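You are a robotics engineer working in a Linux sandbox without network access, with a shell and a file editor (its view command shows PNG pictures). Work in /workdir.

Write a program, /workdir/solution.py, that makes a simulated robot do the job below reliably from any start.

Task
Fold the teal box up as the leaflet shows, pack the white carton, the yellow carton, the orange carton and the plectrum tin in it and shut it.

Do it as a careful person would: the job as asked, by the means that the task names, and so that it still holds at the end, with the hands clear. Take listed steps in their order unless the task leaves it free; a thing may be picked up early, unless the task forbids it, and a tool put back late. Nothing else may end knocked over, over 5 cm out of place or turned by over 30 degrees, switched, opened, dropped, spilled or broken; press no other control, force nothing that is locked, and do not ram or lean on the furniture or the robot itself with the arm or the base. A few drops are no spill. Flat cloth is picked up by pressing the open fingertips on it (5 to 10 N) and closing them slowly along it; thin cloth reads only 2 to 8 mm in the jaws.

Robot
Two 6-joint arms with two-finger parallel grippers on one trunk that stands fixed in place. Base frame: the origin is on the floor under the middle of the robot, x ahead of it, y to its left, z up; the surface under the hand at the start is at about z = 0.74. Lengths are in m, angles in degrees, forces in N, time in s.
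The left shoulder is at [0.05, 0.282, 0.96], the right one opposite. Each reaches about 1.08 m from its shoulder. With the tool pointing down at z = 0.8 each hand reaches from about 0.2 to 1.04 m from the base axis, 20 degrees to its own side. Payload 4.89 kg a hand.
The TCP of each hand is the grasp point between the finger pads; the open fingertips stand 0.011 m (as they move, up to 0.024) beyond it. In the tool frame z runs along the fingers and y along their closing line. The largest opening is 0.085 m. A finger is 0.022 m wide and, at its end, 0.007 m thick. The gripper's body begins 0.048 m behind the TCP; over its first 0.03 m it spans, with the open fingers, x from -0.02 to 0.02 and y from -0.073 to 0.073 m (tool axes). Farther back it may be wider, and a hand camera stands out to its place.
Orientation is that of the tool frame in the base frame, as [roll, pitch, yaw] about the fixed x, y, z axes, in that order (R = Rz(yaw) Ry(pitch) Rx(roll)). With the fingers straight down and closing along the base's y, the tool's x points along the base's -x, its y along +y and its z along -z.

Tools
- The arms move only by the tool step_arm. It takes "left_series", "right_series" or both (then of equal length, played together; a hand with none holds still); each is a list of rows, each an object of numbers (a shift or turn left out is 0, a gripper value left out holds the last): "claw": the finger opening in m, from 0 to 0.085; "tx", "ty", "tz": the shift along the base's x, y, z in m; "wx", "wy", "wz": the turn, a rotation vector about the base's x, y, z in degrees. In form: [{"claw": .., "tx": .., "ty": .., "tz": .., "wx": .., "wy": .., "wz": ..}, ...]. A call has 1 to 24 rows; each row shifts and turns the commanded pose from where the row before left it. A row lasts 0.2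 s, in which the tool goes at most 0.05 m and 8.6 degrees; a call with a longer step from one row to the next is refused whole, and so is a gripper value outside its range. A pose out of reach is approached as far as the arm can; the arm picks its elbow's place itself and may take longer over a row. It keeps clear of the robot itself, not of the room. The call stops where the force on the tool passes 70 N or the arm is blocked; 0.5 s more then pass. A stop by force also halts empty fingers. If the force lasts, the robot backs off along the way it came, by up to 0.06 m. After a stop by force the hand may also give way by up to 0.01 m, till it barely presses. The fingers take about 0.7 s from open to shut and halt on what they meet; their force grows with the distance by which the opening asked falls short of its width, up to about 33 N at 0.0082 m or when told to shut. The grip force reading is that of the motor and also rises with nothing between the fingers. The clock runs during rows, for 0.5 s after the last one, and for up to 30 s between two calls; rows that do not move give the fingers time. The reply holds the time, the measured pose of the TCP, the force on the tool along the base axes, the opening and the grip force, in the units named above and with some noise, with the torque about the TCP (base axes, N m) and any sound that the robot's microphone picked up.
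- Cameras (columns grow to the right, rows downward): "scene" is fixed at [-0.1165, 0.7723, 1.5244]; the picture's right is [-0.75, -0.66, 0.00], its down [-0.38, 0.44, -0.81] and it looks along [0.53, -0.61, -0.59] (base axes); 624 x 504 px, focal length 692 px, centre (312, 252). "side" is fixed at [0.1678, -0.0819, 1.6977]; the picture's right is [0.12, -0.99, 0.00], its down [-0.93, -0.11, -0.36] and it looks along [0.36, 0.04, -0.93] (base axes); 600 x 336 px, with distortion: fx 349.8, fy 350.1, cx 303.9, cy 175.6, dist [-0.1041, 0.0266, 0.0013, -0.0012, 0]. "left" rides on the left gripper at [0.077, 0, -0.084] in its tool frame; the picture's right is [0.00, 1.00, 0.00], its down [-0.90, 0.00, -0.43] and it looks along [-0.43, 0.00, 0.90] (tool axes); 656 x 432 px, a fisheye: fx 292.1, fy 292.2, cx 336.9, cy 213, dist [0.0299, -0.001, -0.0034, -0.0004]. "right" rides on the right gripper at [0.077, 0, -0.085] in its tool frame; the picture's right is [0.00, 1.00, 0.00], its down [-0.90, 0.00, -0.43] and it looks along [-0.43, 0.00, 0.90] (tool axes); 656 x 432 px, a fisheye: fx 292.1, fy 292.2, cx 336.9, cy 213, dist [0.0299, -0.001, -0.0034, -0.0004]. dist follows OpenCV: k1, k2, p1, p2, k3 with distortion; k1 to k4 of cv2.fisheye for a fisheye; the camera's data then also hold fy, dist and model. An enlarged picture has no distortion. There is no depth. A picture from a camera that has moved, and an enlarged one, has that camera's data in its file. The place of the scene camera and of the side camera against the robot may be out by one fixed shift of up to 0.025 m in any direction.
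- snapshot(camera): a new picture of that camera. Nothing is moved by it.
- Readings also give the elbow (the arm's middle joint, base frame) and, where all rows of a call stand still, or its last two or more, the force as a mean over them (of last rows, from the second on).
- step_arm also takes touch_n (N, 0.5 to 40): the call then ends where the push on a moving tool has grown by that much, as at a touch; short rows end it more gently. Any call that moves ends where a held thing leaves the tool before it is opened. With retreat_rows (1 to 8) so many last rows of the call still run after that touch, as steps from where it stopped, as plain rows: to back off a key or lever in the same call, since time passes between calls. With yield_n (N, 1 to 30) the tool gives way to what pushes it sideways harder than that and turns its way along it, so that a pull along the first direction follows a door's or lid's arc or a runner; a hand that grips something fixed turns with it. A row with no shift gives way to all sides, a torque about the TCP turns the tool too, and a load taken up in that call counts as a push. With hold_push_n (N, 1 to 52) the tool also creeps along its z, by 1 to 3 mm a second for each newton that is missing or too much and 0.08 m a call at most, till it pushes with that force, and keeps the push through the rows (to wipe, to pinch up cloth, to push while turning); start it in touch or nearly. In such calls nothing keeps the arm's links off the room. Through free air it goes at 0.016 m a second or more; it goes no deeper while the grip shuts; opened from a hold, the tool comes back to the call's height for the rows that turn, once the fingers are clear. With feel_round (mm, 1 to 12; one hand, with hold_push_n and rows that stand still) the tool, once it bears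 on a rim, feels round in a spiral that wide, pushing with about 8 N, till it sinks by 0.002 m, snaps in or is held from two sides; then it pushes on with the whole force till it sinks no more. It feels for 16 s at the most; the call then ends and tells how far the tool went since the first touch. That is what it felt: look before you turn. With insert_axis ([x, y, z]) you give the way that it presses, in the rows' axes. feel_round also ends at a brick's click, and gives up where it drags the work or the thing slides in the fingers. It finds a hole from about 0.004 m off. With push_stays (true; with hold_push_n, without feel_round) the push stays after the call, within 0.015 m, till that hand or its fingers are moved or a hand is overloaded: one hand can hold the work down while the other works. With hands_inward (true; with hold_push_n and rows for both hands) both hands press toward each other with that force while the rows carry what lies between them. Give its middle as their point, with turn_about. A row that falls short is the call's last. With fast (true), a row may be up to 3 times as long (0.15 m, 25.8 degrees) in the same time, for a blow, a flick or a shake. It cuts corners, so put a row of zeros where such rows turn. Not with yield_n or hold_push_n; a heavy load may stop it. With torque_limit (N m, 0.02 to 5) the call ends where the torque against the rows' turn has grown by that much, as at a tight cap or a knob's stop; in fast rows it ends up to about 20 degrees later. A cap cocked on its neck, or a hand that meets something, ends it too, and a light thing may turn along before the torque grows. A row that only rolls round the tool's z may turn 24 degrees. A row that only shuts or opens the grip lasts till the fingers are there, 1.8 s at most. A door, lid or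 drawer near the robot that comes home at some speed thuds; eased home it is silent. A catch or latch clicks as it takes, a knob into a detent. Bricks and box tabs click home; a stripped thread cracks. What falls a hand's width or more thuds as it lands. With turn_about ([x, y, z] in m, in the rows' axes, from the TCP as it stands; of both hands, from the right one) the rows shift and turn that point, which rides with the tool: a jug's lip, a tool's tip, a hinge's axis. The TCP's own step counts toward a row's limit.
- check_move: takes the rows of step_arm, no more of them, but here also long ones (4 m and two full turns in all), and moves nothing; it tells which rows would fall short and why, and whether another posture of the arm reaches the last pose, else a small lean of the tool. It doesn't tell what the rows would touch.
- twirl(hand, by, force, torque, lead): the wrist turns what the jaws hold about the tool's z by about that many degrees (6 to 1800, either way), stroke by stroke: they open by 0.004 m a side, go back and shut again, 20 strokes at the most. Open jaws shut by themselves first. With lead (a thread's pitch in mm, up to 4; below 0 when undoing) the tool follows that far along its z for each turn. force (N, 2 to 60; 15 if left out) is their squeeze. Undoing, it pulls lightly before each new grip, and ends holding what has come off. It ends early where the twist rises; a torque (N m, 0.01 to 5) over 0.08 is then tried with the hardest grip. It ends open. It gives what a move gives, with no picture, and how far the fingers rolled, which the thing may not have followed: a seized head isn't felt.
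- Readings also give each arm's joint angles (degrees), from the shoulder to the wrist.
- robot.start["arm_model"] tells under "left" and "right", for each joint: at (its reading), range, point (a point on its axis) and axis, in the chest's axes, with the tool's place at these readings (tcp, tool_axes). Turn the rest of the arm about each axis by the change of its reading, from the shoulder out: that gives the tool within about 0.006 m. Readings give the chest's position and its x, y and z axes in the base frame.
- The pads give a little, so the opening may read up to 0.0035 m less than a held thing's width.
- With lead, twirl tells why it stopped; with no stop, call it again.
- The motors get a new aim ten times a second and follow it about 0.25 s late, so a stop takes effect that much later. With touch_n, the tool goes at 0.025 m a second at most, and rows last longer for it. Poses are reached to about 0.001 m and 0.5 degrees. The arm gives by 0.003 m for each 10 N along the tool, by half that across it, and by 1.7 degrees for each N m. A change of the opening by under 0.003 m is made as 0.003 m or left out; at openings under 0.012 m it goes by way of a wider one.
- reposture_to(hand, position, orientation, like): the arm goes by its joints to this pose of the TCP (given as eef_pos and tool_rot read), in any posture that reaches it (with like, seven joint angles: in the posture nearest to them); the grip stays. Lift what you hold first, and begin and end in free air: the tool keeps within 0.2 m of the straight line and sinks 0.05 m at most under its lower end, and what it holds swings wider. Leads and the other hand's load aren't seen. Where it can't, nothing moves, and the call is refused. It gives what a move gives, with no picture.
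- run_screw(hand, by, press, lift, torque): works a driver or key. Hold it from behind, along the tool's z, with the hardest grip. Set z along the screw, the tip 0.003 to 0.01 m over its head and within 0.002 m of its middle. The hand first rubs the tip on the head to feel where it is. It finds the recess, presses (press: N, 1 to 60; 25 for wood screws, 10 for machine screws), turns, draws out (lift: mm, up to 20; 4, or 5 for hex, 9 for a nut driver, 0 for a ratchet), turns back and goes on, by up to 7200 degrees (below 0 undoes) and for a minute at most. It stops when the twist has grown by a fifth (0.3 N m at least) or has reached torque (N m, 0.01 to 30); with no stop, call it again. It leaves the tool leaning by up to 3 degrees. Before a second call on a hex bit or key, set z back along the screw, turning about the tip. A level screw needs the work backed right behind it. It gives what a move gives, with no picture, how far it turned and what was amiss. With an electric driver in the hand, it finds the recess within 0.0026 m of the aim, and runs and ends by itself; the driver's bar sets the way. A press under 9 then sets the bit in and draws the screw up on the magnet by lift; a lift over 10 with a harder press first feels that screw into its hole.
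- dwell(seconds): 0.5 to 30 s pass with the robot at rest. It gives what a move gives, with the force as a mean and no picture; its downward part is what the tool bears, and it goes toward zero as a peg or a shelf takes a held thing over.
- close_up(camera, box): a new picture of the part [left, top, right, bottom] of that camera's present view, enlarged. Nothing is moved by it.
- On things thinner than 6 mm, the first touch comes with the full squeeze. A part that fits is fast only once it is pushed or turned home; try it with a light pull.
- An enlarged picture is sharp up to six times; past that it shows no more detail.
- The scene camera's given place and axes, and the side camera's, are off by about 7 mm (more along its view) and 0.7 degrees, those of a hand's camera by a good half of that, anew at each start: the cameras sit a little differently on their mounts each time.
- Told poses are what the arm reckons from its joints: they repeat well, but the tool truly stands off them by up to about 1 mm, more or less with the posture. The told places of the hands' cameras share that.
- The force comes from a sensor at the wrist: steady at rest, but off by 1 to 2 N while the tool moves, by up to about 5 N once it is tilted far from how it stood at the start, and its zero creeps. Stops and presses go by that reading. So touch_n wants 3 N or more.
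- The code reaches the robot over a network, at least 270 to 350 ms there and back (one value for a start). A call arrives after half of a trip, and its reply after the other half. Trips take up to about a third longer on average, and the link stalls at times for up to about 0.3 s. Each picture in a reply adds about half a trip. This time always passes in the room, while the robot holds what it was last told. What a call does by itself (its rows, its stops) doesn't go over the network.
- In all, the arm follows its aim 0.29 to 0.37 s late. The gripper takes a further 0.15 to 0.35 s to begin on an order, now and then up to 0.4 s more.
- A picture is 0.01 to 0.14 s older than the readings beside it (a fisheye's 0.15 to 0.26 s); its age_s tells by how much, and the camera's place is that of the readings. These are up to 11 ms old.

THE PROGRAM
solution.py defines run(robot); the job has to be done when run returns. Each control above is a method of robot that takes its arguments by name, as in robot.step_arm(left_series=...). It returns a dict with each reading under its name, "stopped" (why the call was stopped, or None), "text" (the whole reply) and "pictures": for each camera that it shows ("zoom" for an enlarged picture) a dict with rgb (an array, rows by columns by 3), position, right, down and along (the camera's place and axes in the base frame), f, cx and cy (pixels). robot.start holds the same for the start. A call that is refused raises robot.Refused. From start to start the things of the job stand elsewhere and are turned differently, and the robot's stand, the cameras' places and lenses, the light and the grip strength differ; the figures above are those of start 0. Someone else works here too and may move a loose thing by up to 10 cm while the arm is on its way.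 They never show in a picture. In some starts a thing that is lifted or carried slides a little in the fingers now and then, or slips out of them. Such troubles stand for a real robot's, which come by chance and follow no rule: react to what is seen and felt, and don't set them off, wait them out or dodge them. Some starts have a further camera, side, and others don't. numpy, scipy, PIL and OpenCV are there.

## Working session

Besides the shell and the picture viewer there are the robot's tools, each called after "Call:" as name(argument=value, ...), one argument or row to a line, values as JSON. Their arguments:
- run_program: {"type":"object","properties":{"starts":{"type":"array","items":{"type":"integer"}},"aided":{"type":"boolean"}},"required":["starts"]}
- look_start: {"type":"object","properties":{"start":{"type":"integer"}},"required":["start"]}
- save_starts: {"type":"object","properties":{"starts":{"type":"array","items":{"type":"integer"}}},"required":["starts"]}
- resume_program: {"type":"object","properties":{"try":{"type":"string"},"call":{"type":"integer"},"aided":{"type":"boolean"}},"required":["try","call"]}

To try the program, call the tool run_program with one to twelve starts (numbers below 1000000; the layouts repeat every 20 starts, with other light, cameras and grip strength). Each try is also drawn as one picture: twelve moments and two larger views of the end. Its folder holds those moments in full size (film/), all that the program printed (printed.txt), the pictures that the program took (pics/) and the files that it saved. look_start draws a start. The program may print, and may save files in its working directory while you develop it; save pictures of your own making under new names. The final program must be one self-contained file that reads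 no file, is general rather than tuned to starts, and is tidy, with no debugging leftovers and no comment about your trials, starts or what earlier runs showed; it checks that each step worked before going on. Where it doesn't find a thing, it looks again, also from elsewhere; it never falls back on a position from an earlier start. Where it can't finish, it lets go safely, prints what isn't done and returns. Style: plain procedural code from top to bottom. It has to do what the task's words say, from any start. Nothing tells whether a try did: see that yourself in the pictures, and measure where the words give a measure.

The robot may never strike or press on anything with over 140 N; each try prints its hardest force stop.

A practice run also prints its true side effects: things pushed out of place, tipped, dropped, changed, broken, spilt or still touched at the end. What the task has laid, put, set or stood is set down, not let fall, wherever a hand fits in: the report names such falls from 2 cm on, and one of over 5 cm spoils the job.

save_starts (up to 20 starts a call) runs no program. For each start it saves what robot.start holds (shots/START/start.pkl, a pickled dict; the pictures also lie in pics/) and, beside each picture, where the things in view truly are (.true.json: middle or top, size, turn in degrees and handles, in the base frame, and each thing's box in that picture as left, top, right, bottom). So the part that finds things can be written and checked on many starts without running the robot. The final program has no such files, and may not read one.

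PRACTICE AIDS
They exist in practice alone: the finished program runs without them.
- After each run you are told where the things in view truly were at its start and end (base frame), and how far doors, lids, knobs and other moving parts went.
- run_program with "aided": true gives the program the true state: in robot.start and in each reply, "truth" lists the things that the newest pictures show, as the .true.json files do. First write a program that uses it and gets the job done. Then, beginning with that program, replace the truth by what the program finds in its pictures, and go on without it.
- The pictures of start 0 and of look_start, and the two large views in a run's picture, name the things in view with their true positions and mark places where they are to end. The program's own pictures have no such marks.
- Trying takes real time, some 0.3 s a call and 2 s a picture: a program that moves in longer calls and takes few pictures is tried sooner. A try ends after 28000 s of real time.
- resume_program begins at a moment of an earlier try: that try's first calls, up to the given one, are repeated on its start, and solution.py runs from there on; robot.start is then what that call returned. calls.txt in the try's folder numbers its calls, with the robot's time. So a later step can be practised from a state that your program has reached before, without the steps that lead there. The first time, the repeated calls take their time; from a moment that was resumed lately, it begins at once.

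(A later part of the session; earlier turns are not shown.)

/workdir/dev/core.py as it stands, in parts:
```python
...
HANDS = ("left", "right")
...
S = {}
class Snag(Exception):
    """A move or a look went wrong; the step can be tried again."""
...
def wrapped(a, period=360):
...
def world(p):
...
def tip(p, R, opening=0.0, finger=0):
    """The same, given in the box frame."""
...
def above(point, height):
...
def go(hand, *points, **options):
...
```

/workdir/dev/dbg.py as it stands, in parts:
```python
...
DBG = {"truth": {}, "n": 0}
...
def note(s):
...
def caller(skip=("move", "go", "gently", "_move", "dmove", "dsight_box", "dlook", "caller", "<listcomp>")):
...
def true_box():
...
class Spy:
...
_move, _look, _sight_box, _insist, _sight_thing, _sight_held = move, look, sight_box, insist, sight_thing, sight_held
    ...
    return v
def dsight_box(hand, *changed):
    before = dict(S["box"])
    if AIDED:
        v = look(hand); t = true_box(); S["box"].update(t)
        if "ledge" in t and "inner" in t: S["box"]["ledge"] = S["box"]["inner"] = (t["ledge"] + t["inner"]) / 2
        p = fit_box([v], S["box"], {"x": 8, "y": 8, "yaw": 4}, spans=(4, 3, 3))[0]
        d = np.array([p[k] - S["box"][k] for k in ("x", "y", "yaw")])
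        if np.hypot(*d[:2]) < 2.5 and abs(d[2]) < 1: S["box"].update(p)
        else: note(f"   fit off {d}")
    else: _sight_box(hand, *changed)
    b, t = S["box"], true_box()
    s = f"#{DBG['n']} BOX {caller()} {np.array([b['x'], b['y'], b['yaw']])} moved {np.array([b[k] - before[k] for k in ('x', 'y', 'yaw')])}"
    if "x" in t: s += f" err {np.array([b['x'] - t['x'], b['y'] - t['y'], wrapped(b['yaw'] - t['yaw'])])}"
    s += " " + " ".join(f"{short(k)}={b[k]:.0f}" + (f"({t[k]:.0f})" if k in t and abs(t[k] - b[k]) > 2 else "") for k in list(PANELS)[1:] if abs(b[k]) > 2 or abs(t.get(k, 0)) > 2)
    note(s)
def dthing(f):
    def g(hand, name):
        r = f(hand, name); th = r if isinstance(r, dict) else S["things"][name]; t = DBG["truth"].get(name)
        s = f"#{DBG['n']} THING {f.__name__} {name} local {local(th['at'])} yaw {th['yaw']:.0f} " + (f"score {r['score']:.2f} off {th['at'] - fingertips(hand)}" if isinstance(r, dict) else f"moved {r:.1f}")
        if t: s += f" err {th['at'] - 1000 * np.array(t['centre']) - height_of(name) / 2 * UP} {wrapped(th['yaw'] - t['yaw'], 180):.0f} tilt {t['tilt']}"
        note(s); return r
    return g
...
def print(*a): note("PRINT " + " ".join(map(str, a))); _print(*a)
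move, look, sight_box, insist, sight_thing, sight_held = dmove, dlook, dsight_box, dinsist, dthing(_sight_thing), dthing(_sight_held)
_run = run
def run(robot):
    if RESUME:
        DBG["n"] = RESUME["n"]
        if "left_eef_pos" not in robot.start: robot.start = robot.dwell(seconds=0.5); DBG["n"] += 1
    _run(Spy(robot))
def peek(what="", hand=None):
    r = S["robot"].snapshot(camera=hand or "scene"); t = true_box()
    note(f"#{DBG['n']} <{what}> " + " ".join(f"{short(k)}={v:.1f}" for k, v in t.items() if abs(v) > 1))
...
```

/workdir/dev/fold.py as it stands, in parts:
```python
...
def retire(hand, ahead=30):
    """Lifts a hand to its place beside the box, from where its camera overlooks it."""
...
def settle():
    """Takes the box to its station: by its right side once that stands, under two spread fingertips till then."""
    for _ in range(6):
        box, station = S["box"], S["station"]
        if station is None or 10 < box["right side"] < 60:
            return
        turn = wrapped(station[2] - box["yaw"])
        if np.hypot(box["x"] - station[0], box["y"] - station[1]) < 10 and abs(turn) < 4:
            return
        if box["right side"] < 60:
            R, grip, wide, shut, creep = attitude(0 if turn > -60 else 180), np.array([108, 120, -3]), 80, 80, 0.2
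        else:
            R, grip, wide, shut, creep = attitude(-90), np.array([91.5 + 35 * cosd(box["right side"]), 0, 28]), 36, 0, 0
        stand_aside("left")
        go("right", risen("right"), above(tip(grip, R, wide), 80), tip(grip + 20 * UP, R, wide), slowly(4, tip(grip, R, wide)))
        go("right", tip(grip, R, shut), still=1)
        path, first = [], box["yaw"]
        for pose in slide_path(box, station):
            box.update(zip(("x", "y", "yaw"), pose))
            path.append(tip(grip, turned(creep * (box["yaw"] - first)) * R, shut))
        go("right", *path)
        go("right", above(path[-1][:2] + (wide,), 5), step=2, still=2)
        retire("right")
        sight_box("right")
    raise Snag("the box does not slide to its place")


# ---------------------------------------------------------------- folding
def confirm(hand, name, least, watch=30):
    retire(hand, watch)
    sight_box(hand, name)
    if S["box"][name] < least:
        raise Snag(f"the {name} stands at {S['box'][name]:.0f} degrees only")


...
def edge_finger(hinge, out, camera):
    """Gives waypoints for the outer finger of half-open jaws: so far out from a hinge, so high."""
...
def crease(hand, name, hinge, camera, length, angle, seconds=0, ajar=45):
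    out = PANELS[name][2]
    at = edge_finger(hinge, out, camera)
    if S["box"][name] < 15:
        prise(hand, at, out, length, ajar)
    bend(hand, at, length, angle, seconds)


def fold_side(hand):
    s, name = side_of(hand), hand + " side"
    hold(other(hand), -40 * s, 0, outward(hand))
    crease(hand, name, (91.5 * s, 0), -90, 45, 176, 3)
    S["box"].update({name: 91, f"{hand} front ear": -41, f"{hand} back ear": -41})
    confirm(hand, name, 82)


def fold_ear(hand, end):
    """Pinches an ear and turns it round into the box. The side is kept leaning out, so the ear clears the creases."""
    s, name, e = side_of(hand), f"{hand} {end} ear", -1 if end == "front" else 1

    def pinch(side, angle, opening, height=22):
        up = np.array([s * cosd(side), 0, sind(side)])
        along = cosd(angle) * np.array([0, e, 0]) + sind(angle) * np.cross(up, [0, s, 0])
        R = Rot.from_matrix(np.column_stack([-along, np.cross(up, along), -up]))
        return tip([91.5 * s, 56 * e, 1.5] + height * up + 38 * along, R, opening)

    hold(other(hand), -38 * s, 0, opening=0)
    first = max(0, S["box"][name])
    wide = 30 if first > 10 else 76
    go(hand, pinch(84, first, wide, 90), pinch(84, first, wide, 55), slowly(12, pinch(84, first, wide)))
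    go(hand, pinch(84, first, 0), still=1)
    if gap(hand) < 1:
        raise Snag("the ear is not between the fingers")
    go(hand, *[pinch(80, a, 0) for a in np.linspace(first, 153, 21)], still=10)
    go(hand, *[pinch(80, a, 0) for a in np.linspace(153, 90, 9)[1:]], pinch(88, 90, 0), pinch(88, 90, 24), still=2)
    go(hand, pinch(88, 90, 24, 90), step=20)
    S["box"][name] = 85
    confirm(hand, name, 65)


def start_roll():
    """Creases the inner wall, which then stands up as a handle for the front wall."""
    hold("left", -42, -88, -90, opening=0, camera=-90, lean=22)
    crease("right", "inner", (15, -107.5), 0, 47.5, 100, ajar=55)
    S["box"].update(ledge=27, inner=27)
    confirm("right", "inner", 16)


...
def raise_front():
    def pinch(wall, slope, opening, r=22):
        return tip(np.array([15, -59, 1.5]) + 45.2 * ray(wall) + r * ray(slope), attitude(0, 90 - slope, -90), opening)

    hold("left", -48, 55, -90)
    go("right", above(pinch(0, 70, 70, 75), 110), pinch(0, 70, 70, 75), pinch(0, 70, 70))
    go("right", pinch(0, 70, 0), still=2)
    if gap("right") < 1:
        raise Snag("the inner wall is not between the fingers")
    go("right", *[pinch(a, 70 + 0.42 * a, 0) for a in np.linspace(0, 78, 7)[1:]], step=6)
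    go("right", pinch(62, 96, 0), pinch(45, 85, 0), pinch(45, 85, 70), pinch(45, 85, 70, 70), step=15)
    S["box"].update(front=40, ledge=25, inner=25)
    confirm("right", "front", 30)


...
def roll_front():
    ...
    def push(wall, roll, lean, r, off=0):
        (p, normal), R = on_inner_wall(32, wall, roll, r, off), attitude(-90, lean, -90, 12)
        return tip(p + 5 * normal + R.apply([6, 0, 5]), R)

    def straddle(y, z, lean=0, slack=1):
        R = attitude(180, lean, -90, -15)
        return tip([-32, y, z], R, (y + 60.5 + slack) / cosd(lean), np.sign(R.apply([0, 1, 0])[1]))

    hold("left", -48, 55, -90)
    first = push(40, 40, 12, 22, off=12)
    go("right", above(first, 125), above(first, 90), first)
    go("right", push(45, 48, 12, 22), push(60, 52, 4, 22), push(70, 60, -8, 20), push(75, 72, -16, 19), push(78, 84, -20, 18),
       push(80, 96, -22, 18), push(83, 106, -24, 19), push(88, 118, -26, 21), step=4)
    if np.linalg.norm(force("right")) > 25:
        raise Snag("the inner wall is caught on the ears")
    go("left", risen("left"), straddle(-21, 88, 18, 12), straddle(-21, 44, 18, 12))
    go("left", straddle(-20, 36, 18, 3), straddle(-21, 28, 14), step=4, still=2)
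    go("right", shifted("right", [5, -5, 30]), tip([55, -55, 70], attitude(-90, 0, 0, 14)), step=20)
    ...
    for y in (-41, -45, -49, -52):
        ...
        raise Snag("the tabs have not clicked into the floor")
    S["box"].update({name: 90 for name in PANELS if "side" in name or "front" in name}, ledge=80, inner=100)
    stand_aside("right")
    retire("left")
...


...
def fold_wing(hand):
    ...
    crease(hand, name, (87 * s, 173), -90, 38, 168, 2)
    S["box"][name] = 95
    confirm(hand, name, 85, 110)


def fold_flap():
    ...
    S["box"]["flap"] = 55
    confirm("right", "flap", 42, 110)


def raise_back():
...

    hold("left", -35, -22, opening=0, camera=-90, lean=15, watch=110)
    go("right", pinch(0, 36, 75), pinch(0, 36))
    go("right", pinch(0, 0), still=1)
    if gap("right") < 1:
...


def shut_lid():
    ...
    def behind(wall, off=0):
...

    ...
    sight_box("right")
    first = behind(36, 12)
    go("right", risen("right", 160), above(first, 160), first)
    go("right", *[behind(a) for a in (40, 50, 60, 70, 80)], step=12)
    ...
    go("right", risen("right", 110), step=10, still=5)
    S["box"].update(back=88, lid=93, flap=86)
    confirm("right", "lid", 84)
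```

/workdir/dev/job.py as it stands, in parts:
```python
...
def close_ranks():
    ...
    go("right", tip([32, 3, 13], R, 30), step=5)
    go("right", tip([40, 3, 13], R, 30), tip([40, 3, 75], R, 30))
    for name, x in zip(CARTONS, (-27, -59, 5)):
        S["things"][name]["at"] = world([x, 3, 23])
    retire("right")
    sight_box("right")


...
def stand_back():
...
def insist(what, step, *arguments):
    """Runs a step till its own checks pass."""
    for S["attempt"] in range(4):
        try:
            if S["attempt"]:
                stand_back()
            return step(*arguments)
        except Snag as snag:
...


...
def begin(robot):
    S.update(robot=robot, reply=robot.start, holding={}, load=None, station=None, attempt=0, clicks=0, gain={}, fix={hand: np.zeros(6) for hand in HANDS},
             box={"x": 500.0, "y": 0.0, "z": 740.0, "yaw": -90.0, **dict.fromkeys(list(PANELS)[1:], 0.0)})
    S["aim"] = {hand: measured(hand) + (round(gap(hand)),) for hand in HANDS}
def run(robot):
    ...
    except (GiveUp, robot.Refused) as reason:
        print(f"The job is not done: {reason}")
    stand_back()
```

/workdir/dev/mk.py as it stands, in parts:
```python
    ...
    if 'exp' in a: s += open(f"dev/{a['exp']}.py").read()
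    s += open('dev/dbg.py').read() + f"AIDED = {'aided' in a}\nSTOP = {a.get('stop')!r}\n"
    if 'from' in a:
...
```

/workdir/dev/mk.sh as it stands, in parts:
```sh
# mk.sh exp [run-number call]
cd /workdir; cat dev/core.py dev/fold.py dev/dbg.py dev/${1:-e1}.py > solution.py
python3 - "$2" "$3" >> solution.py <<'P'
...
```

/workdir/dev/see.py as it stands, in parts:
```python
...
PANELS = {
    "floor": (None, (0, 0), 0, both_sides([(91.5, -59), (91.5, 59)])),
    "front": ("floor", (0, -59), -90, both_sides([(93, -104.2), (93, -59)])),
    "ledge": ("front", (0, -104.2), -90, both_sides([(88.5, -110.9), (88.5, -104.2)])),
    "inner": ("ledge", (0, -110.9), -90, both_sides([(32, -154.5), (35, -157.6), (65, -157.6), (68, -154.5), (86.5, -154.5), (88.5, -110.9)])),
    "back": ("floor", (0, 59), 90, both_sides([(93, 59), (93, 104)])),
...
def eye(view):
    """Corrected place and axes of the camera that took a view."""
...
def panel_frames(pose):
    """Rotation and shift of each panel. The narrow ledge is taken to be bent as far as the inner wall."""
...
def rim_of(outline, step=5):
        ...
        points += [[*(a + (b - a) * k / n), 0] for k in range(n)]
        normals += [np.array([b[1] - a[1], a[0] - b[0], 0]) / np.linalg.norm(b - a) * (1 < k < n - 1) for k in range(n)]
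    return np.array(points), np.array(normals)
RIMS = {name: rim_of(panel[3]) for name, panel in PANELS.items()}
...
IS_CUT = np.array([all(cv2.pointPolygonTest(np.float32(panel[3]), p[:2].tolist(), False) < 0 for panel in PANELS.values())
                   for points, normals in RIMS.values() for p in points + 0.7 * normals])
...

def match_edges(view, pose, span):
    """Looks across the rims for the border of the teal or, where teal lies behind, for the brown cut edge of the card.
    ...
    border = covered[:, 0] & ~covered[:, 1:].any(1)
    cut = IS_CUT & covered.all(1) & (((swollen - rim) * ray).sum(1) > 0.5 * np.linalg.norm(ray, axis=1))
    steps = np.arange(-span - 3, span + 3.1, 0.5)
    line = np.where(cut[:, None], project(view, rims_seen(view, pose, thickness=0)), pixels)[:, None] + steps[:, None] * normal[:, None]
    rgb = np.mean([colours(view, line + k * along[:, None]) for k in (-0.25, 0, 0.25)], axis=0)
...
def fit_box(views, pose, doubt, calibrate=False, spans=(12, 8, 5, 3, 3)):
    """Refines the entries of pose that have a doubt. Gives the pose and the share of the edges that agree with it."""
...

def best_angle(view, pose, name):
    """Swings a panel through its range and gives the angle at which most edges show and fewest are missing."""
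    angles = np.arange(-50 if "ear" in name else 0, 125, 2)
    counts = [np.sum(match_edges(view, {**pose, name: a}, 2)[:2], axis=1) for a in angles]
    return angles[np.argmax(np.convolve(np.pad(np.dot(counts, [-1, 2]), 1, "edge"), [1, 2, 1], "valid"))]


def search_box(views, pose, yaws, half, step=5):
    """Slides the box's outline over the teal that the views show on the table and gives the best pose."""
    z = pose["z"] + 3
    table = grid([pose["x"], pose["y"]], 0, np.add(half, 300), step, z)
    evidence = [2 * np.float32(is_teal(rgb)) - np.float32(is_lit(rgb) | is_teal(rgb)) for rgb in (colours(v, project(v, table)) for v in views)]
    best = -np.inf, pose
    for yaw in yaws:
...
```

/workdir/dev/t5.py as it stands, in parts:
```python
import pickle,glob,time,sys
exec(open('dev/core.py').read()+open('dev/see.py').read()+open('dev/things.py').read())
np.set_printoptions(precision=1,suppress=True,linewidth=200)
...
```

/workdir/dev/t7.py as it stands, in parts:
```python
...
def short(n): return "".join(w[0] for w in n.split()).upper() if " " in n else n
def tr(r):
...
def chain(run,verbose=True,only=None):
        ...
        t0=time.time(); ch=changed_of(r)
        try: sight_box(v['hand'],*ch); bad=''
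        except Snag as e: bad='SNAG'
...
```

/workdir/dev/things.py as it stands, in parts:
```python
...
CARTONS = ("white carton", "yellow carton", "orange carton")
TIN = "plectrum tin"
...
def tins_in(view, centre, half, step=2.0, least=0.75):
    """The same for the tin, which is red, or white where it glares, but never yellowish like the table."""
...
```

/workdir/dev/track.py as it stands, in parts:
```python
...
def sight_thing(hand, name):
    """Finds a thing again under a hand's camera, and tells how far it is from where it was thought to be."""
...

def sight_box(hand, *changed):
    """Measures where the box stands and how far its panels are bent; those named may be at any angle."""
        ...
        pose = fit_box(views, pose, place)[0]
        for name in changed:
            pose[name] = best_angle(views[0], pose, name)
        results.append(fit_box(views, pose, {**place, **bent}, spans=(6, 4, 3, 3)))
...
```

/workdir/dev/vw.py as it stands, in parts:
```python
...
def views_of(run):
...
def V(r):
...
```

View /tmp/m.png

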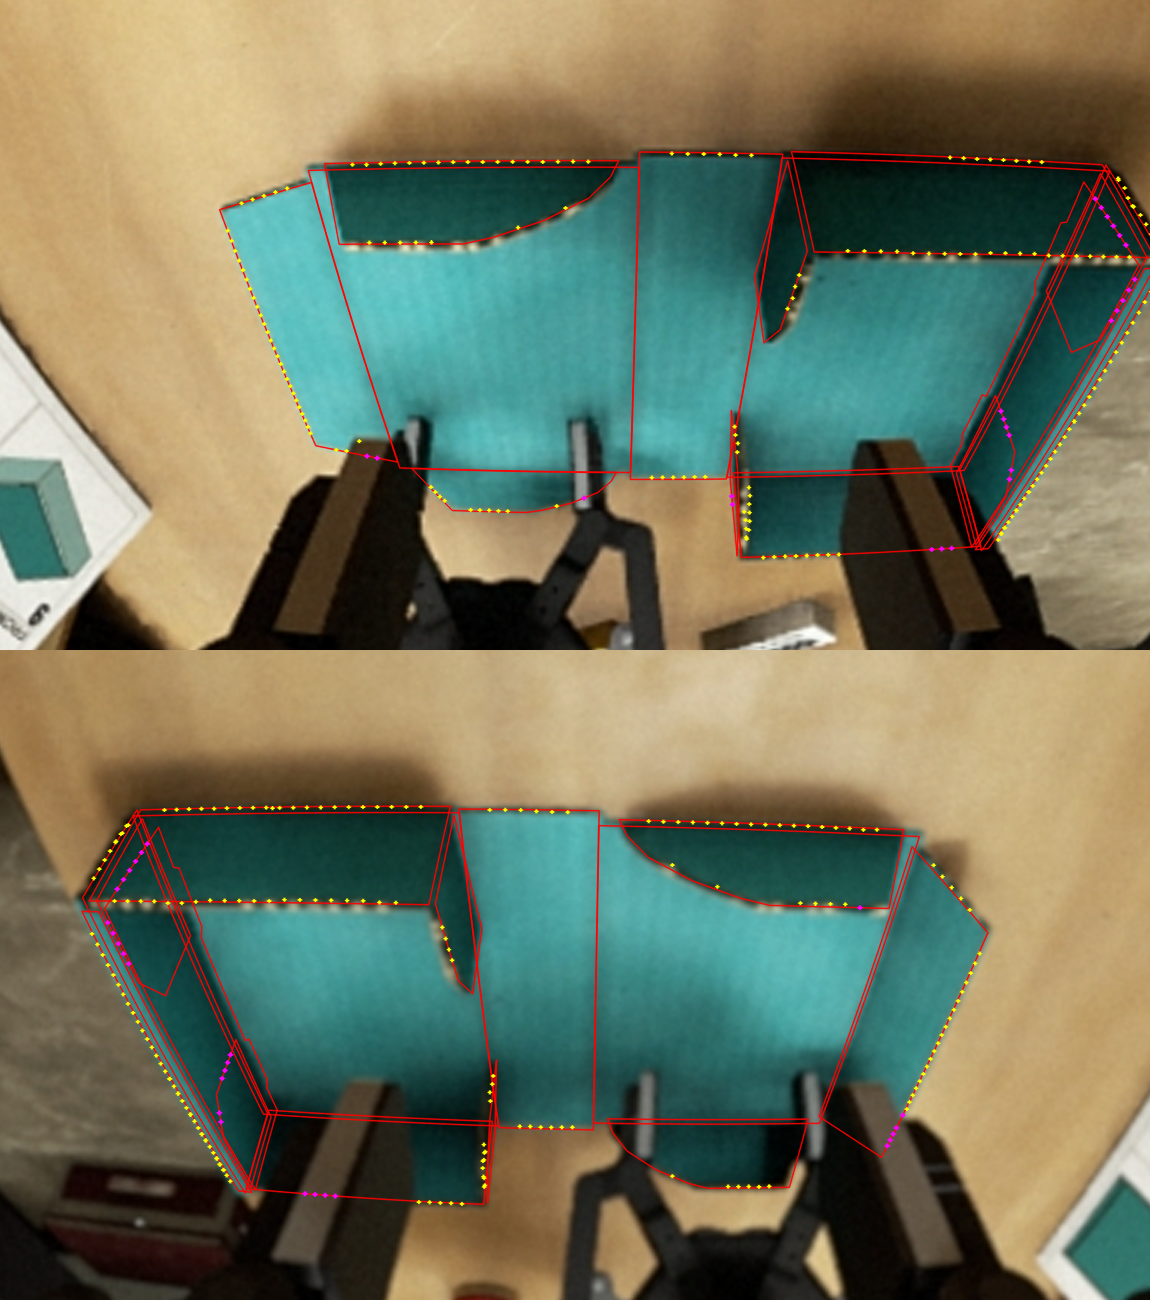

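```bash
cd /workdir; python3 - <<'E'
s=open('dev/see.py').read()
s=s.replace("* (1 < k < n - 1) for k","* (k > 0) for k")
s=s.replace('''def match_edges(''','''def unhidden(view, pose, points):
    """Which of these points have no panel between them and the camera."""
    frames, clear = panel_frames(pose), np.ones(len(points), bool)
    for name, (rim, normals) in RIMS.items():
        R, t = frames[name]
        p, place = (points - t) @ R, (eye(view)[0] - t) @ R
        crossing = p + (place - p) * p[:, 2:] / (p[:, 2:] - place[2])
        clear &= (p[:, 2] * np.sign(place[2]) > -1) | (crossing @ normals.T > (rim * normals).sum(1) + 1).any(1)
    return clear


def match_edges(''')
s=s.replace('''    steps = np.arange(-span - 3, span + 3.1, 0.5)
    line = np.where''','''    cut[cut] = unhidden(view, pose, swollen[cut])
    steps = np.arange(-span - 3, span + 3.1, 0.5)
    line = np.where''')
s=s.replace('''    counts = [np.sum(match_edges(view, {**pose, name: a}, 2)[:2], axis=1) for a in angles]''','''    counts = [np.sum(match_edges(view, {**pose, name: a}, 2)[:2] & IS_CUT, axis=1) for a in angles]''')
open('dev/see.py','w').write(s)
E
python3 dev/t7.py v 054_start1 | grep "confirm\|rms\|("; python3 dev/t7.py q 051 052 053 054_start5 054_start2 054_start7 056_start5 056_start10 056_start12
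```

```text
054/1#48 confirm<fold_sid 0.91 [ 0.3  0.6 -0. ] 0.9s *RS=90(91) 
054/1#63 confirm<fold_sid 0.96 [ 0.6 -0.2  0.3] 1.0s *LS=89(91) 
054/1#76 confirm<fold_ear 0.94 [0.1 0.9 0.1] 1.2s *LFE=88(86) 
054/1#88 confirm<fold_ear 0.96 [ 0.1 -0.3 -0.2] 1.2s *RFE=86(87) 
054/1#101 confirm<start_ro 0.97 [-0.3 -0.3 -0.3] 1.0s *inner=22(22) 
054/1#111 confirm<raise_fr 0.96 [ 0.8  0.8 -0.8] 0.8s *front=34(37) 
054/1#113 hold<roll_front 0.96 [ 0.6  1.  -0.8] 0.1s front=33(37) 
054/1#153 confirm<fold_ear 0.92 [0.5 0.  0.8] 0.9s *LBE=86(85) 
054/1#165 confirm<fold_ear 0.92 [ 0.8  1.4 -0.1] 0.9s *RBE=88(85) 
054/1#178 confirm<fold_win 0.81 [-0.1 -1.1 -0.1] 0.7s *RW=51(92) 
054/1#180 hold<fold_flap 0.80 [-0.  -1.6  0.1] 0.2s RW=51(92) 
054/1#189 confirm<fold_fla 0.85 [-0.1 -1.3 -0.2] 0.7s *flap=53(53) RW=52(92) 
054/1#194 hold<fold_wing 0.80 [-0.5 -0.   0.1] 0.2s RW=51(92) 
054/1#204 confirm<fold_win 0.78 [0.1 0.3 0.4] 1.5s *LW=51(92) RW=51(92) 
054/1#218 confirm<raise_ba 0.82 [-0.6  0.6 -0.1] 0.8s *back=41(41) 
054/1#221 pack<insist 0.84 [-0.8 -0.2  0.3] 0.2s LW=50(92) 
054/1#234 pack<insist 0.85 [ 0.2 -0.7  0.6] 0.2s LW=50(92) 
054/1#251 pack<insist 0.84 [-0.1 -0.2  0.6] 0.2s LW=50(92) 
054/1#268 pack<insist 0.84 [ 0.1  1.1 -0.1] 0.2s RW=50(90) 
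054/1#285 close_ranks<insi 0.83 [-0.4  1.2 -0.2] 0.2s RW=50(90) 
054/1#291 close_ranks<insi 0.85 [-0.3  0.5 -0.3] 0.2s RW=50(90) 
054/1#294 pack<insist 0.86 [-0.2  0.6 -0.3] 0.2s RW=50(90) 
054/1#309 shut_lid<insist 0.87 [-0.3  0.8 -0.2] 0.2s RW=50(90) 
054/1#312 shut_lid<insist 0.78 [-0.2  1.2 -0.4] 0.4s RW=50(90) 
054/1#324 confirm<shut_lid 0.80 [ 0.4 -0.3 -0.6] 0.9s *lid=94(94) RW=50(89) 
39 rms [0.32, 0.58, 0.22] agr [0.76, 0.78, 0.83, 0.88]
051/20#187 confirm<fold_ear 0.91 [-0.2  0.4 -0.9] 1.2s *RBE=87(85) 
051/20#191 hold<fold_wing 0.81 [ 0.3 -0.1 -0.8] 0.2s  
051/20#201 confirm<fold_win 0.82 [ 0.6 -0.2 -0.8] 0.9s *RW=51(93) 
051/20#203 hold<fold_flap 0.82 [ 0.7  0.  -0.8] 0.2s RW=51(93) 
051/20#227 confirm<fold_win 0.79 [-0.1  0.2  0.1] 1.9s *LW=51(92) RW=51(93) 
051/20#232 hold<raise_back 0.78 [-0.5 -0.5 -0.8] 0.5s  
051/20#241 confirm<raise_ba 0.79 [-1.8  0.1 -0.5] 1.8s *back=40(40) 
052/20#337 confirm<shut_lid 0.53 [-1.5 -0.   0.3] 2.1s back=89(50) *lid=105(48) flap=88(-5) 
052/20#341 shut_lid<insist 0.51 [-2.6  0.7  0.4] 0.5s back=90(50) lid=105(48) flap=88(-5) 
052/20#344 shut_lid<insist 0.49 [-2.6  0.7  0.4] 0.5s flap=88(-5) SNAG
052/20#356 confirm<shut_lid 0.52 [-0.6  0.2 -0.5] 2.0s *lid=100(53) flap=88(-31) 
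052/20#363 shut_lid<insist 0.50 [-1.7  0.8 -0.8] 0.5s flap=88(-31) 
052/20#373 shut_lid<insist 0.45 [26.3  7.8 16.2] 0.5s back=91(30) lid=100(52) flap=88(-7) LW=90(85) SNAG
053/20#352 confirm<shut_lid 0.84 [ 1.1 -0.   0.1] 1.0s *lid=105(95) RBE=84(89) 
054/5#166 confirm<raise_fr 0.97 [0.1 0.3 0. ] 1.0s *front=34(38) 
054/5#231 confirm<fold_win 0.82 [-0.4 -0.7 -0.1] 0.7s *RW=50(93) 
054/5#257 confirm<fold_win 0.76 [-0.8  0.9  0.2] 1.5s *LW=51(91) RW=50(93) 
054/5#278 confirm<raise_ba 0.80 [-2.1  0.8 -0.7] 2.1s *back=40(41) 
054/5#334 pack<insist 0.84 [-0.7  1.2 -0.8] 0.2s RW=50(90) 
054/5#361 close_ranks<insi 0.82 [-0.9  0.8 -0.8] 0.2s RW=50(90) 
054/5#370 pack<insist 0.85 [-1.5 -0.1 -0.8] 0.2s RW=50(90) 
054/5#383 pack<insist 0.85 [-0.9  0.4 -0.9] 0.2s RW=50(90) 
054/5#393 pack<insist 0.87 [-1.   0.5 -0.9] 0.2s RW=50(90) 
054/5#403 pack<insist 0.85 [-1.4 -0.1 -0.8] 0.2s RW=50(90) 
054/2#124 hold<roll_front 0.68 [0.7 1.9 0.2] 0.5s front=33(52) inner=30(52) LBE=-41(-37) 
054/7#92 confirm<fold_ear 0.95 [-0.6  1.7 -0.1] 1.3s *LFE=89(87) 
054/7#149 hold<roll_front 0.75 [ 0.9  2.3 -0.6] 0.5s front=32(52) inner=30(50) LBE=-43(-39) 
137 rms [0.48, 0.45, 0.32] agr [0.45, 0.65, 0.84, 0.89]
```

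```bash
cd /workdir; python3 - <<'E'
s=open('dev/see.py').read()
a=s.index('def best_angle'); b=s.index('def search_box')
s=s[:a]+'''def best_angle(view, pose, name):
    """Swings a panel through its range and gives the angle at which most edges show and fewest are missing."""
    angles, scores = np.arange(-50 if "ear" in name or name == "flap" else 0, 121, 2), []
    for angle in angles:
        expected, found, _, places = match_edges(view, {**pose, name: angle}, 2)
        explained = np.zeros(view["rgb"].shape[:2], np.uint8)
        for place in places:
            cv2.circle(explained, np.int32(place).tolist(), 3, 1, -1)
        scores.append(explained.sum() / 25 - (expected & ~found).sum())
    return angles[np.argmax(np.convolve(np.pad(scores, 1, "edge"), [1, 2, 1], "valid"))]


'''+s[b:]
s=s.replace("> 0.5 * np.linalg.norm(ray, axis=1))","> 0.35 * np.linalg.norm(ray, axis=1))")
open('dev/see.py','w').write(s)
E
python3 dev/t7.py v 054_start1 | grep "confirm\|rms\|("; python3 dev/t7.py q 051 052 053 054_start5 054_start2 054_start7 056_start5 056_start10 056_start12
```

```text
054/1#48 confirm<fold_sid 0.91 [ 0.3  0.6 -0. ] 0.9s *RS=90(91) 
054/1#63 confirm<fold_sid 0.96 [ 0.6 -0.2  0.3] 0.9s *LS=89(91) 
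054/1#76 confirm<fold_ear 0.94 [0.1 0.9 0.1] 1.2s *LFE=88(86) 
054/1#88 confirm<fold_ear 0.96 [ 0.1 -0.2 -0.2] 0.9s *RFE=87(87) 
054/1#101 confirm<start_ro 0.97 [-0.3 -0.3 -0.3] 0.8s *inner=22(22) 
054/1#111 confirm<raise_fr 0.95 [ 0.8  0.8 -0.8] 0.8s *front=34(37) 
054/1#113 hold<roll_front 0.96 [ 0.6  1.  -0.8] 0.2s front=33(37) 
054/1#153 confirm<fold_ear 0.92 [0.5 0.  0.8] 1.2s *LBE=86(85) 
054/1#165 confirm<fold_ear 0.92 [ 0.8  1.4 -0.1] 1.1s *RBE=88(85) 
054/1#178 confirm<fold_win 0.87 [-0.3 -0.2  0.2] 0.7s *RW=91(92) 
054/1#189 confirm<fold_fla 0.88 [-0.7 -0.4  0.1] 1.1s *flap=50(53) 
054/1#204 confirm<fold_win 0.83 [-0.8 -0.  -0.1] 0.8s *LW=89(92) 
054/1#218 confirm<raise_ba 0.87 [-1.1  0.6 -0.1] 0.8s *back=41(41) 
054/1#324 confirm<shut_lid 0.82 [ 0.8 -0.3 -0.7] 0.8s *lid=93(94) 
39 rms [0.33, 0.34, 0.15] agr [0.79, 0.82, 0.87, 0.89]
051/20#175 confirm<fold_ear 0.87 [ 1.3 -0.5 -0.1] 1.4s *LBE=89(85) 
051/20#187 confirm<fold_ear 0.91 [-0.2  0.4 -0.9] 1.3s *RBE=87(85) 
051/20#191 hold<fold_wing 0.82 [ 0.3 -0.1 -0.8] 0.2s  
051/20#241 confirm<raise_ba 0.85 [-1.8  0.1 -0.3] 1.0s *back=39(40) 
052/20#337 confirm<shut_lid 0.57 [-1.5 -0.   0.4] 2.1s back=90(50) *lid=90(48) flap=88(-5) 
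052/20#341 shut_lid<insist 0.56 [-2.7  0.8  0.4] 0.5s back=90(50) lid=90(48) flap=88(-5) 
052/20#344 shut_lid<insist 0.55 [-3.1  0.9  0.4] 0.5s flap=88(-5) 
052/20#356 confirm<shut_lid 0.58 [-3.   0.4 -0.3] 2.1s *lid=82(53) flap=88(-31) 
052/20#360 shut_lid<insist 0.59 [-2.6  0.8 -0.3] 0.6s front=94(89) back=98(50) lid=81(53) flap=88(-31) 
052/20#363 shut_lid<insist 0.56 [-2.5  1.  -0.8] 0.6s flap=88(-31) 
052/20#373 shut_lid<insist 0.59 [-2.   1.7 -0.2] 0.6s back=98(30) lid=81(52) flap=88(-7) LW=91(85) 
052/20#376 shut_lid<insist 0.55 [-2.6  2.1 -0.3] 0.6s lid=82(52) flap=88(-7) 
054/5#166 confirm<raise_fr 0.96 [0.1 0.3 0. ] 1.0s *front=34(38) 
054/5#278 confirm<raise_ba 0.85 [-2.4  0.6 -0.4] 1.0s *back=39(41) 
054/2#124 hold<roll_front 0.67 [0.7 1.9 0.2] 0.5s front=33(52) inner=30(52) LBE=-41(-37) 
054/7#92 confirm<fold_ear 0.94 [-0.6  1.7 -0.1] 1.2s *LFE=89(87) 
054/7#149 hold<roll_front 0.76 [ 0.9  2.3 -0.6] 0.5s front=32(52) inner=30(50) 
137 rms [0.46, 0.41, 0.31] agr [0.55, 0.59, 0.85, 0.89]
```

```bash
cd /workdir; python3 - <<'E'
s=open('dev/track.py').read()
s=s.replace("for name in changed:\n            pose[name]","for name in changed + changed[:-1]:\n            pose[name]")
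open('dev/track.py','w').write(s)
E
cat > /tmp/a.py <<'E'
exec(open('/workdir/dev/t7.py').read())
def test(run,n,prior,*ch):
    r=[r for r in views_of(run) if r['n']==n][0]; t=tr(r); v=V(r); globals()['look']=lambda h:v
    S['box']={**r['box'],**prior}; S['box'].pop('ledge'); t0=time.time()
    try: sight_box('right',*ch)
    except Snag: print('SNAG',end=' ')
    b=S['box']; print(run,n,f"{S['agreement']:.2f}",np.array([b[k]-t[k] for k in('x','y','yaw')]),[f"{k}={b[k]:.0f}({t[k]:.0f})" for k in ch],f'{time.time()-t0:.1f}s')
for n in (337,341,356,373):
    test('052',n,dict(back=88,lid=93,flap=86),'back','lid','flap')
    test('052',n,dict(back=45,lid=45,flap=50),'back','lid','flap')
for run,n in (('053',352),('054_start1',324)):
    test(run,n,dict(back=88,lid=93,flap=86),'back','lid','flap')
    test(run,n,dict(back=45,lid=45,flap=50),'back','lid','flap')
for run in('054_start2','054_start7'):
    for r in views_of(run)[-5:]:
        if 'roll_front' in r['where']: test(run,r['n'],dict(front=36,inner=22),'front','inner')
E
python3 /tmp/a.py
```

```text
052 337 0.78 [-0.9 -0.3  0.3] ['back=46(50)', 'lid=126(48)', 'flap=86(-5)'] 9.0s
052 337 0.80 [-0.7 -0.5  0.2] ['back=49(50)', 'lid=48(48)', 'flap=-5(-5)'] 4.5s
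052 341 0.82 [-0.1 -0.4  0.2] ['back=50(50)', 'lid=47(48)', 'flap=-4(-5)'] 10.0s
052 341 0.84 [-0.  -0.4  0.2] ['back=50(50)', 'lid=48(48)', 'flap=-5(-5)'] 4.5sTraceback (most recent call last):
  File "/tmp/a.py", line 9, in <module>
    test('052',n,dict(back=88,lid=93,flap=86),'back','lid','flap')
    ~~~~^^^^^^^^^^^^^^^^^^^^^^^^^^^^^^^^^^^^^^^^^^^^^^^^^^^^^^^^^^
  File "/tmp/a.py", line 7, in test
    b=S['box']; print(run,n,f"{S['agreement']:.2f}",np.array([b[k]-t[k] for k in('x','y','yaw')]),[f"{k}={b[k]:.0f}({t[k]:.0f})" for k in ch],f'{time.time()-t0:.1f}s')
                                                                                                                     ~^^^
KeyError: 'back'
```

```bash
cd /workdir; sed -i 's/({t\[k\]:.0f})/({t.get(k,np.nan):.0f})/' /tmp/a.py; python3 /tmp/a.py | tail -n +5
```

```text
052 356 0.54 [24.4 -3.9 -0.5] ['back=84(nan)', 'lid=96(53)', 'flap=-52(-31)'] 8.5s
052 356 0.90 [ 0.7 -0.  -0.8] ['back=49(nan)', 'lid=54(53)', 'flap=-31(-31)'] 8.5s
052 373 0.60 [ 26.6 -12.7  -0.2] ['back=66(30)', 'lid=110(52)', 'flap=-27(-7)'] 8.4s
052 373 0.71 [ 0.8 -0.1 -0.3] ['back=28(30)', 'lid=117(52)', 'flap=51(-7)'] 6.3s
053 352 0.81 [ 6.9 -0.6  0.1] ['back=94(87)', 'lid=86(95)', 'flap=41(84)'] 5.8s
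053 352 0.85 [-0.8  0.1  0.2] ['back=83(87)', 'lid=108(95)', 'flap=28(84)'] 2.8s
054_start1 324 0.87 [-0.6 -0.5 -0.6] ['back=85(87)', 'lid=106(94)', 'flap=8(86)'] 2.8s
054_start1 324 0.84 [-0.7 -0.5 -0.5] ['back=85(87)', 'lid=95(94)', 'flap=53(86)'] 2.9s
054_start2 104 0.94 [ 0.4  0.1 -0.5] ['front=36(37)', 'inner=21(nan)'] 1.7s
054_start2 124 0.85 [0.6 1.5 0.4] ['front=49(52)', 'inner=53(52)'] 3.4s
054_start2 138 0.89 [-0.6 -0.3  0.3] ['front=53(51)', 'inner=34(52)'] 1.7s
054_start2 158 0.91 [-0.7  0.  -0.4] ['front=46(44)', 'inner=40(52)'] 1.7s
054_start7 129 0.94 [ 0.2  1.1 -0.1] ['front=35(37)', 'inner=19(nan)'] 1.7s
054_start7 149 0.85 [ 0.6  1.8 -0.4] ['front=51(52)', 'inner=33(50)'] 1.7s
054_start7 163 0.89 [-0.4  0.5 -0.1] ['front=52(52)', 'inner=35(54)'] 1.7s
054_start7 183 0.87 [ 0.7  0.7 -0.4] ['front=66(42)', 'inner=25(54)'] 1.7s
```

```bash
cd /workdir; python3 - <<'E'
s=open('dev/track.py').read()
s=s[:s.index('def sight_box')]+'''def sight_box(hand):
    """Measures where the box stands and how far its panels are bent; those just worked on may be at any angle."""
    views, box, changed = [look(hand)], S["box"], S["changed"]
    place = {"x": 20, "y": 20, "yaw": 8}
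    bent = {name: 8 if name in changed else 2.5 for name in PANELS if name in changed or box.get(name)}
    results = []
    for searching in (False, True):
        pose = search_box(views, box, box["yaw"] + np.arange(-48, 49, 3), (110, 110)) if searching else box
        pose = fit_box(views, pose, place)[0]
        for name in changed + changed[:-1]:
            pose[name] = best_angle(views[0], pose, name)
        results.append(fit_box(views, pose, {**place, **bent}, spans=(6, 4, 3, 3)))
        if results[-1][1] > 0.8:
            break
    pose, agreement = max(results, key=lambda r: r[1])
    if agreement < 0.6:
        raise Snag("the box does not look as it should")
    box.update(pose)
    S["changed"] = []
    return agreement
'''
open('dev/track.py','w').write(s)

s=open('dev/fold.py').read()
s=s.replace('''    retire(hand, watch)
    sight_box(hand, name)
''','''    retire(hand, watch)
    sight_box(hand)
''')
s=s.replace('''    at = edge_finger(hinge, out, camera)
    if S["box"][name] < 15:
''','''    at = edge_finger(hinge, out, camera)
    S["changed"] = [name]
    if S["box"][name] * (2 if name == "inner" else 1) < 15:
''')
s=s.replace("confirm(hand, name, 82)","confirm(hand, name, 80)")
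s=s.replace('''    wide = 30 if first > 10 else 76
''','''    wide = 30 if first > 10 else 76
    S["changed"] = [name]
''')
s=s.replace('S["box"].update(ledge=27, inner=27)','S["box"]["inner"] = 24')
s=s.replace('confirm("right", "inner", 16)','confirm("right", "inner", 15)')
s=s.replace('''    go("right", above(pinch(0, 70, 70, 75), 110)''','''    S["changed"] = ["front"]
    go("right", above(pinch(0, 70, 70, 75), 110)''')
s=s.replace('S["box"].update(front=40, ledge=25, inner=25)','S["box"].update(front=37, inner=24)')
s=s.replace('confirm("right", "front", 30)','confirm("right", "front", 26)')
s=s.replace('''    first = push(40, 40, 12, 22, off=12)
''','''    S["changed"] = ["front", "inner"]
    first = push(40, 40, 12, 22, off=12)
''')
s=s.replace('''    S["box"].update({name: 90 for name in PANELS if "side" in name or "front" in name}, ledge=80, inner=100)
''','''    S["box"].update({name: 90 for name in PANELS if "side" in name or "front" in name}, inner=90)
    S["changed"] = []
''')
s=s.replace('S["box"][name] = 95\n    confirm(hand, name, 85, 110)','S["box"][name] = 92\n    confirm(hand, name, 82, 110)')
s=s.replace('confirm("right", "flap", 42, 110)','confirm("right", "flap", 40, 110)')
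s=s.replace('''    go("right", pinch(0, 36, 75), pinch(0, 36))
''','''    S["changed"] = ["back"]
    go("right", pinch(0, 36, 75), pinch(0, 36))
''')
s=s.replace('''    first = behind(36, 12)
''','''    S["box"].update(back=45, lid=45, flap=50)
    S["changed"] = ["back", "lid", "flap"]
    first = behind(36, 12)
''')
s=s.replace('''    S["box"].update(back=88, lid=93, flap=86)
    confirm("right", "lid", 84)
''','''    retire("right")
    pose, agreement = fit_box([look("right")], {**S["box"], "back": 88, "lid": 93, "flap": 86}, {"x": 20, "y": 20, "yaw": 8, "back": 3, "lid": 8})
    if agreement < 0.7 or pose["back"] + pose["lid"] < 172:
        raise Snag("the lid has not stayed down")
''')
open('dev/fold.py','w').write(s)

s=open('dev/job.py').read()
s=s.replace('''    go("right", tip([40, 3, 13], R, 30), tip([40, 3, 75], R, 30))
''','''    go("right", tip([40, 3, 13], R, 30), tip([40, 3, 75], R, 30), tip([-30, 3, 130], R, 60), still=1)
''')
s=s.replace('''        S["things"][name]["at"] = world([x, 3, 23])
    retire("right")
    sight_box("right")
''','''        S["things"][name]["at"] = world([x, 3, 23])
    if sight_thing("right", CARTONS[2]) > 10:
        raise Snag("the cartons do not lie side by side")
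''')
s=s.replace('''    for S["attempt"] in range(4):
        try:
            if S["attempt"]:
                stand_back()
''','''    for S["attempt"] in range(6):
        try:
            if S["attempt"]:
                stand_back()
            if S["attempt"] and S["things"]:
                hand = "left" if "left" in "".join(S["changed"]) else "right"
                retire(hand, 70)
                sight_box(hand)
''')
s=s.replace('''clicks=0, gain={}, fix={hand: np.zeros(6) for hand in HANDS},
             box=''','''clicks=0, changed=[], things={},
             gain={}, fix={hand: np.zeros(6) for hand in HANDS},
             box=''')
s=s.replace('''        print(f"The job is not done: {reason}")
    stand_back()
''','''        print(f"The job is not done: {reason}")
    for _ in range(3):
        try:
            return stand_back()
        except (Snag, robot.Refused) as reason:
            print(f"The hands are not clear yet: {reason}")
''')
open('dev/job.py','w').write(s)

s=open('dev/dbg.py').read()
a=s.index('def dsight_box'); b=s.index('def dthing')
s=s[:a]+'''def dsight_box(hand):
    before, ch = dict(S["box"]), list(S["changed"]); agr = -1
    try:
        agr = _sight_box(hand)
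        return agr
    finally:
        b, t = S["box"], true_box()
        if "ledge" in t and "inner" in t: split = f" split {t['ledge']:.0f}/{t['inner']:.0f}"; t["inner"] = (t["inner"] + t["ledge"]) / 2
        else: split = ""
        t.pop("ledge", 0)
        s = f"#{DBG['n']} BOX {caller()} {agr:.2f} {np.array([b['x'], b['y'], b['yaw']])} moved {np.array([b[k] - before[k] for k in ('x', 'y', 'yaw')])}"
        if "x" in t: s += f" err {np.array([b['x'] - t['x'], b['y'] - t['y'], wrapped(b['yaw'] - t['yaw'])])}"
        s += " " + " ".join(f"{'*' * (k in ch)}{short(k)}={b[k]:.0f}" + (f"({t[k]:.0f})" if k in t and abs(t[k] - b[k]) > 2 else "") for k in list(PANELS)[1:] if k in ch or abs(b[k] - t.get(k, b[k])) > 4 or abs(b[k] - before[k]) > 4)
        note(s + (split if "inner" in ch or "front" in ch else ""))
'''+s[b:]
s=s.replace('''    _run(Spy(robot))
''','''    _run(Spy(robot))
    if DBG["truth"]: peek("end")
''')
open('dev/dbg.py','w').write(s)
s=open('dev/t7.py').read()
s=s.replace("try: sight_box(v['hand'],*ch); bad=''","S['changed']=list(ch); S['agreement']=0\n        try: S['agreement']=sight_box(v['hand']); bad=''")
open('dev/t7.py','w').write(s)
E
cat > /tmp/a.py <<'E'
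exec(open('/workdir/dev/t7.py').read())
# survey fits with the new matcher, and the tin in the dark camera
for run in ('054_start1','054_start2','054_start5','054_start7','056_start10','056_start12'):
    R=views_of(run); sv=[r for r in R[:10]]; vs=[V(r) for r in sv]; S['fix']={h:np.zeros(6) for h in HANDS}
    box={"x": 550.0, "y": 0.0, "z": 740.0, "yaw": -90.0}; t0=time.time()
    box.update(search_box(vs[:4],box,range(-180,180,4),(300,350)))
    pose,ag=fit_box(vs[:8],box,{"x":30,"y":30,"yaw":10,"z":5},True,(14,10,6,4,3,3)); t=tr(sv[0])
    print(run,f'{ag:.2f}',np.array([pose['x']-t['x'],pose['y']-t['y'],wrapped(pose['yaw']-t['yaw']),pose['z']]),f"{fit_box([vs[9]],pose,{'x':1,'y':1},spans=(3,))[1]:.2f}",f'{time.time()-t0:.1f}s')
R={r['n']:r for r in views_of('054_start5')}
for n in (372,377,385):
    r=R[n]; v=V(r); at=r['things'][TIN]['at']; t=r['truth'].get(TIN)
    print(n,r['where'],[(round(float(f['score']),2),f['at']) for f in tins_in(v,at,140)],t and 1000*np.array(t['centre']))
for run,n in (('054_start1',324),('053',352),('052',337),('052',356)):
    r=[r for r in views_of(run) if r['n']==n][0]; v=V(r)
    pose, agreement = fit_box([v], {**r["box"], 'inner':90,"back": 88, "lid": 93, "flap": 86}, {"x": 20, "y": 20, "yaw": 8, "back": 3, "lid": 8})
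    print(run,n,round(agreement,2),round(pose['back']),round(pose['lid']))
E
python3 /tmp/a.py
```

```text
054_start1 0.95 [  0.7  -0.3   0.5 739.3] 0.96 1.6s
054_start2 0.96 [ -0.5   0.5   0.5 739.3] 0.91 1.7s
054_start5 0.95 [ -0.5   0.3   0.5 739.7] 0.94 1.6s
054_start7 0.98 [  0.3   0.7  -0.5 738.5] 0.95 1.6s
056_start10 0.94 [ -0.5   0.5   0.1 739.6] 0.93 1.6s
056_start12 0.95 [ -0.7   0.5   0.5 738.8] 0.95 1.6s
372 sight_thing<g [(0.94, array([ 376. , -234. ,  755.8]))] [ 376. -234.  748.]
377 hunt<pack [(0.87, array([ 376. , -234. ,  755.8]))] [ 376. -234.  748.]
385 sight_thing<g [(0.93, array([ 376. , -234. ,  755.8]))] [ 376. -234.  748.]
054_start1 324 0.85 85 95
053 352 0.83 85 96
052 337 0.58 88 92
052 356 0.35 90 80
```

```bash
cd /workdir; python3 dev/mk.py; grep -n "AIDED" solution.py
```

```text
1283:AIDED = False
```

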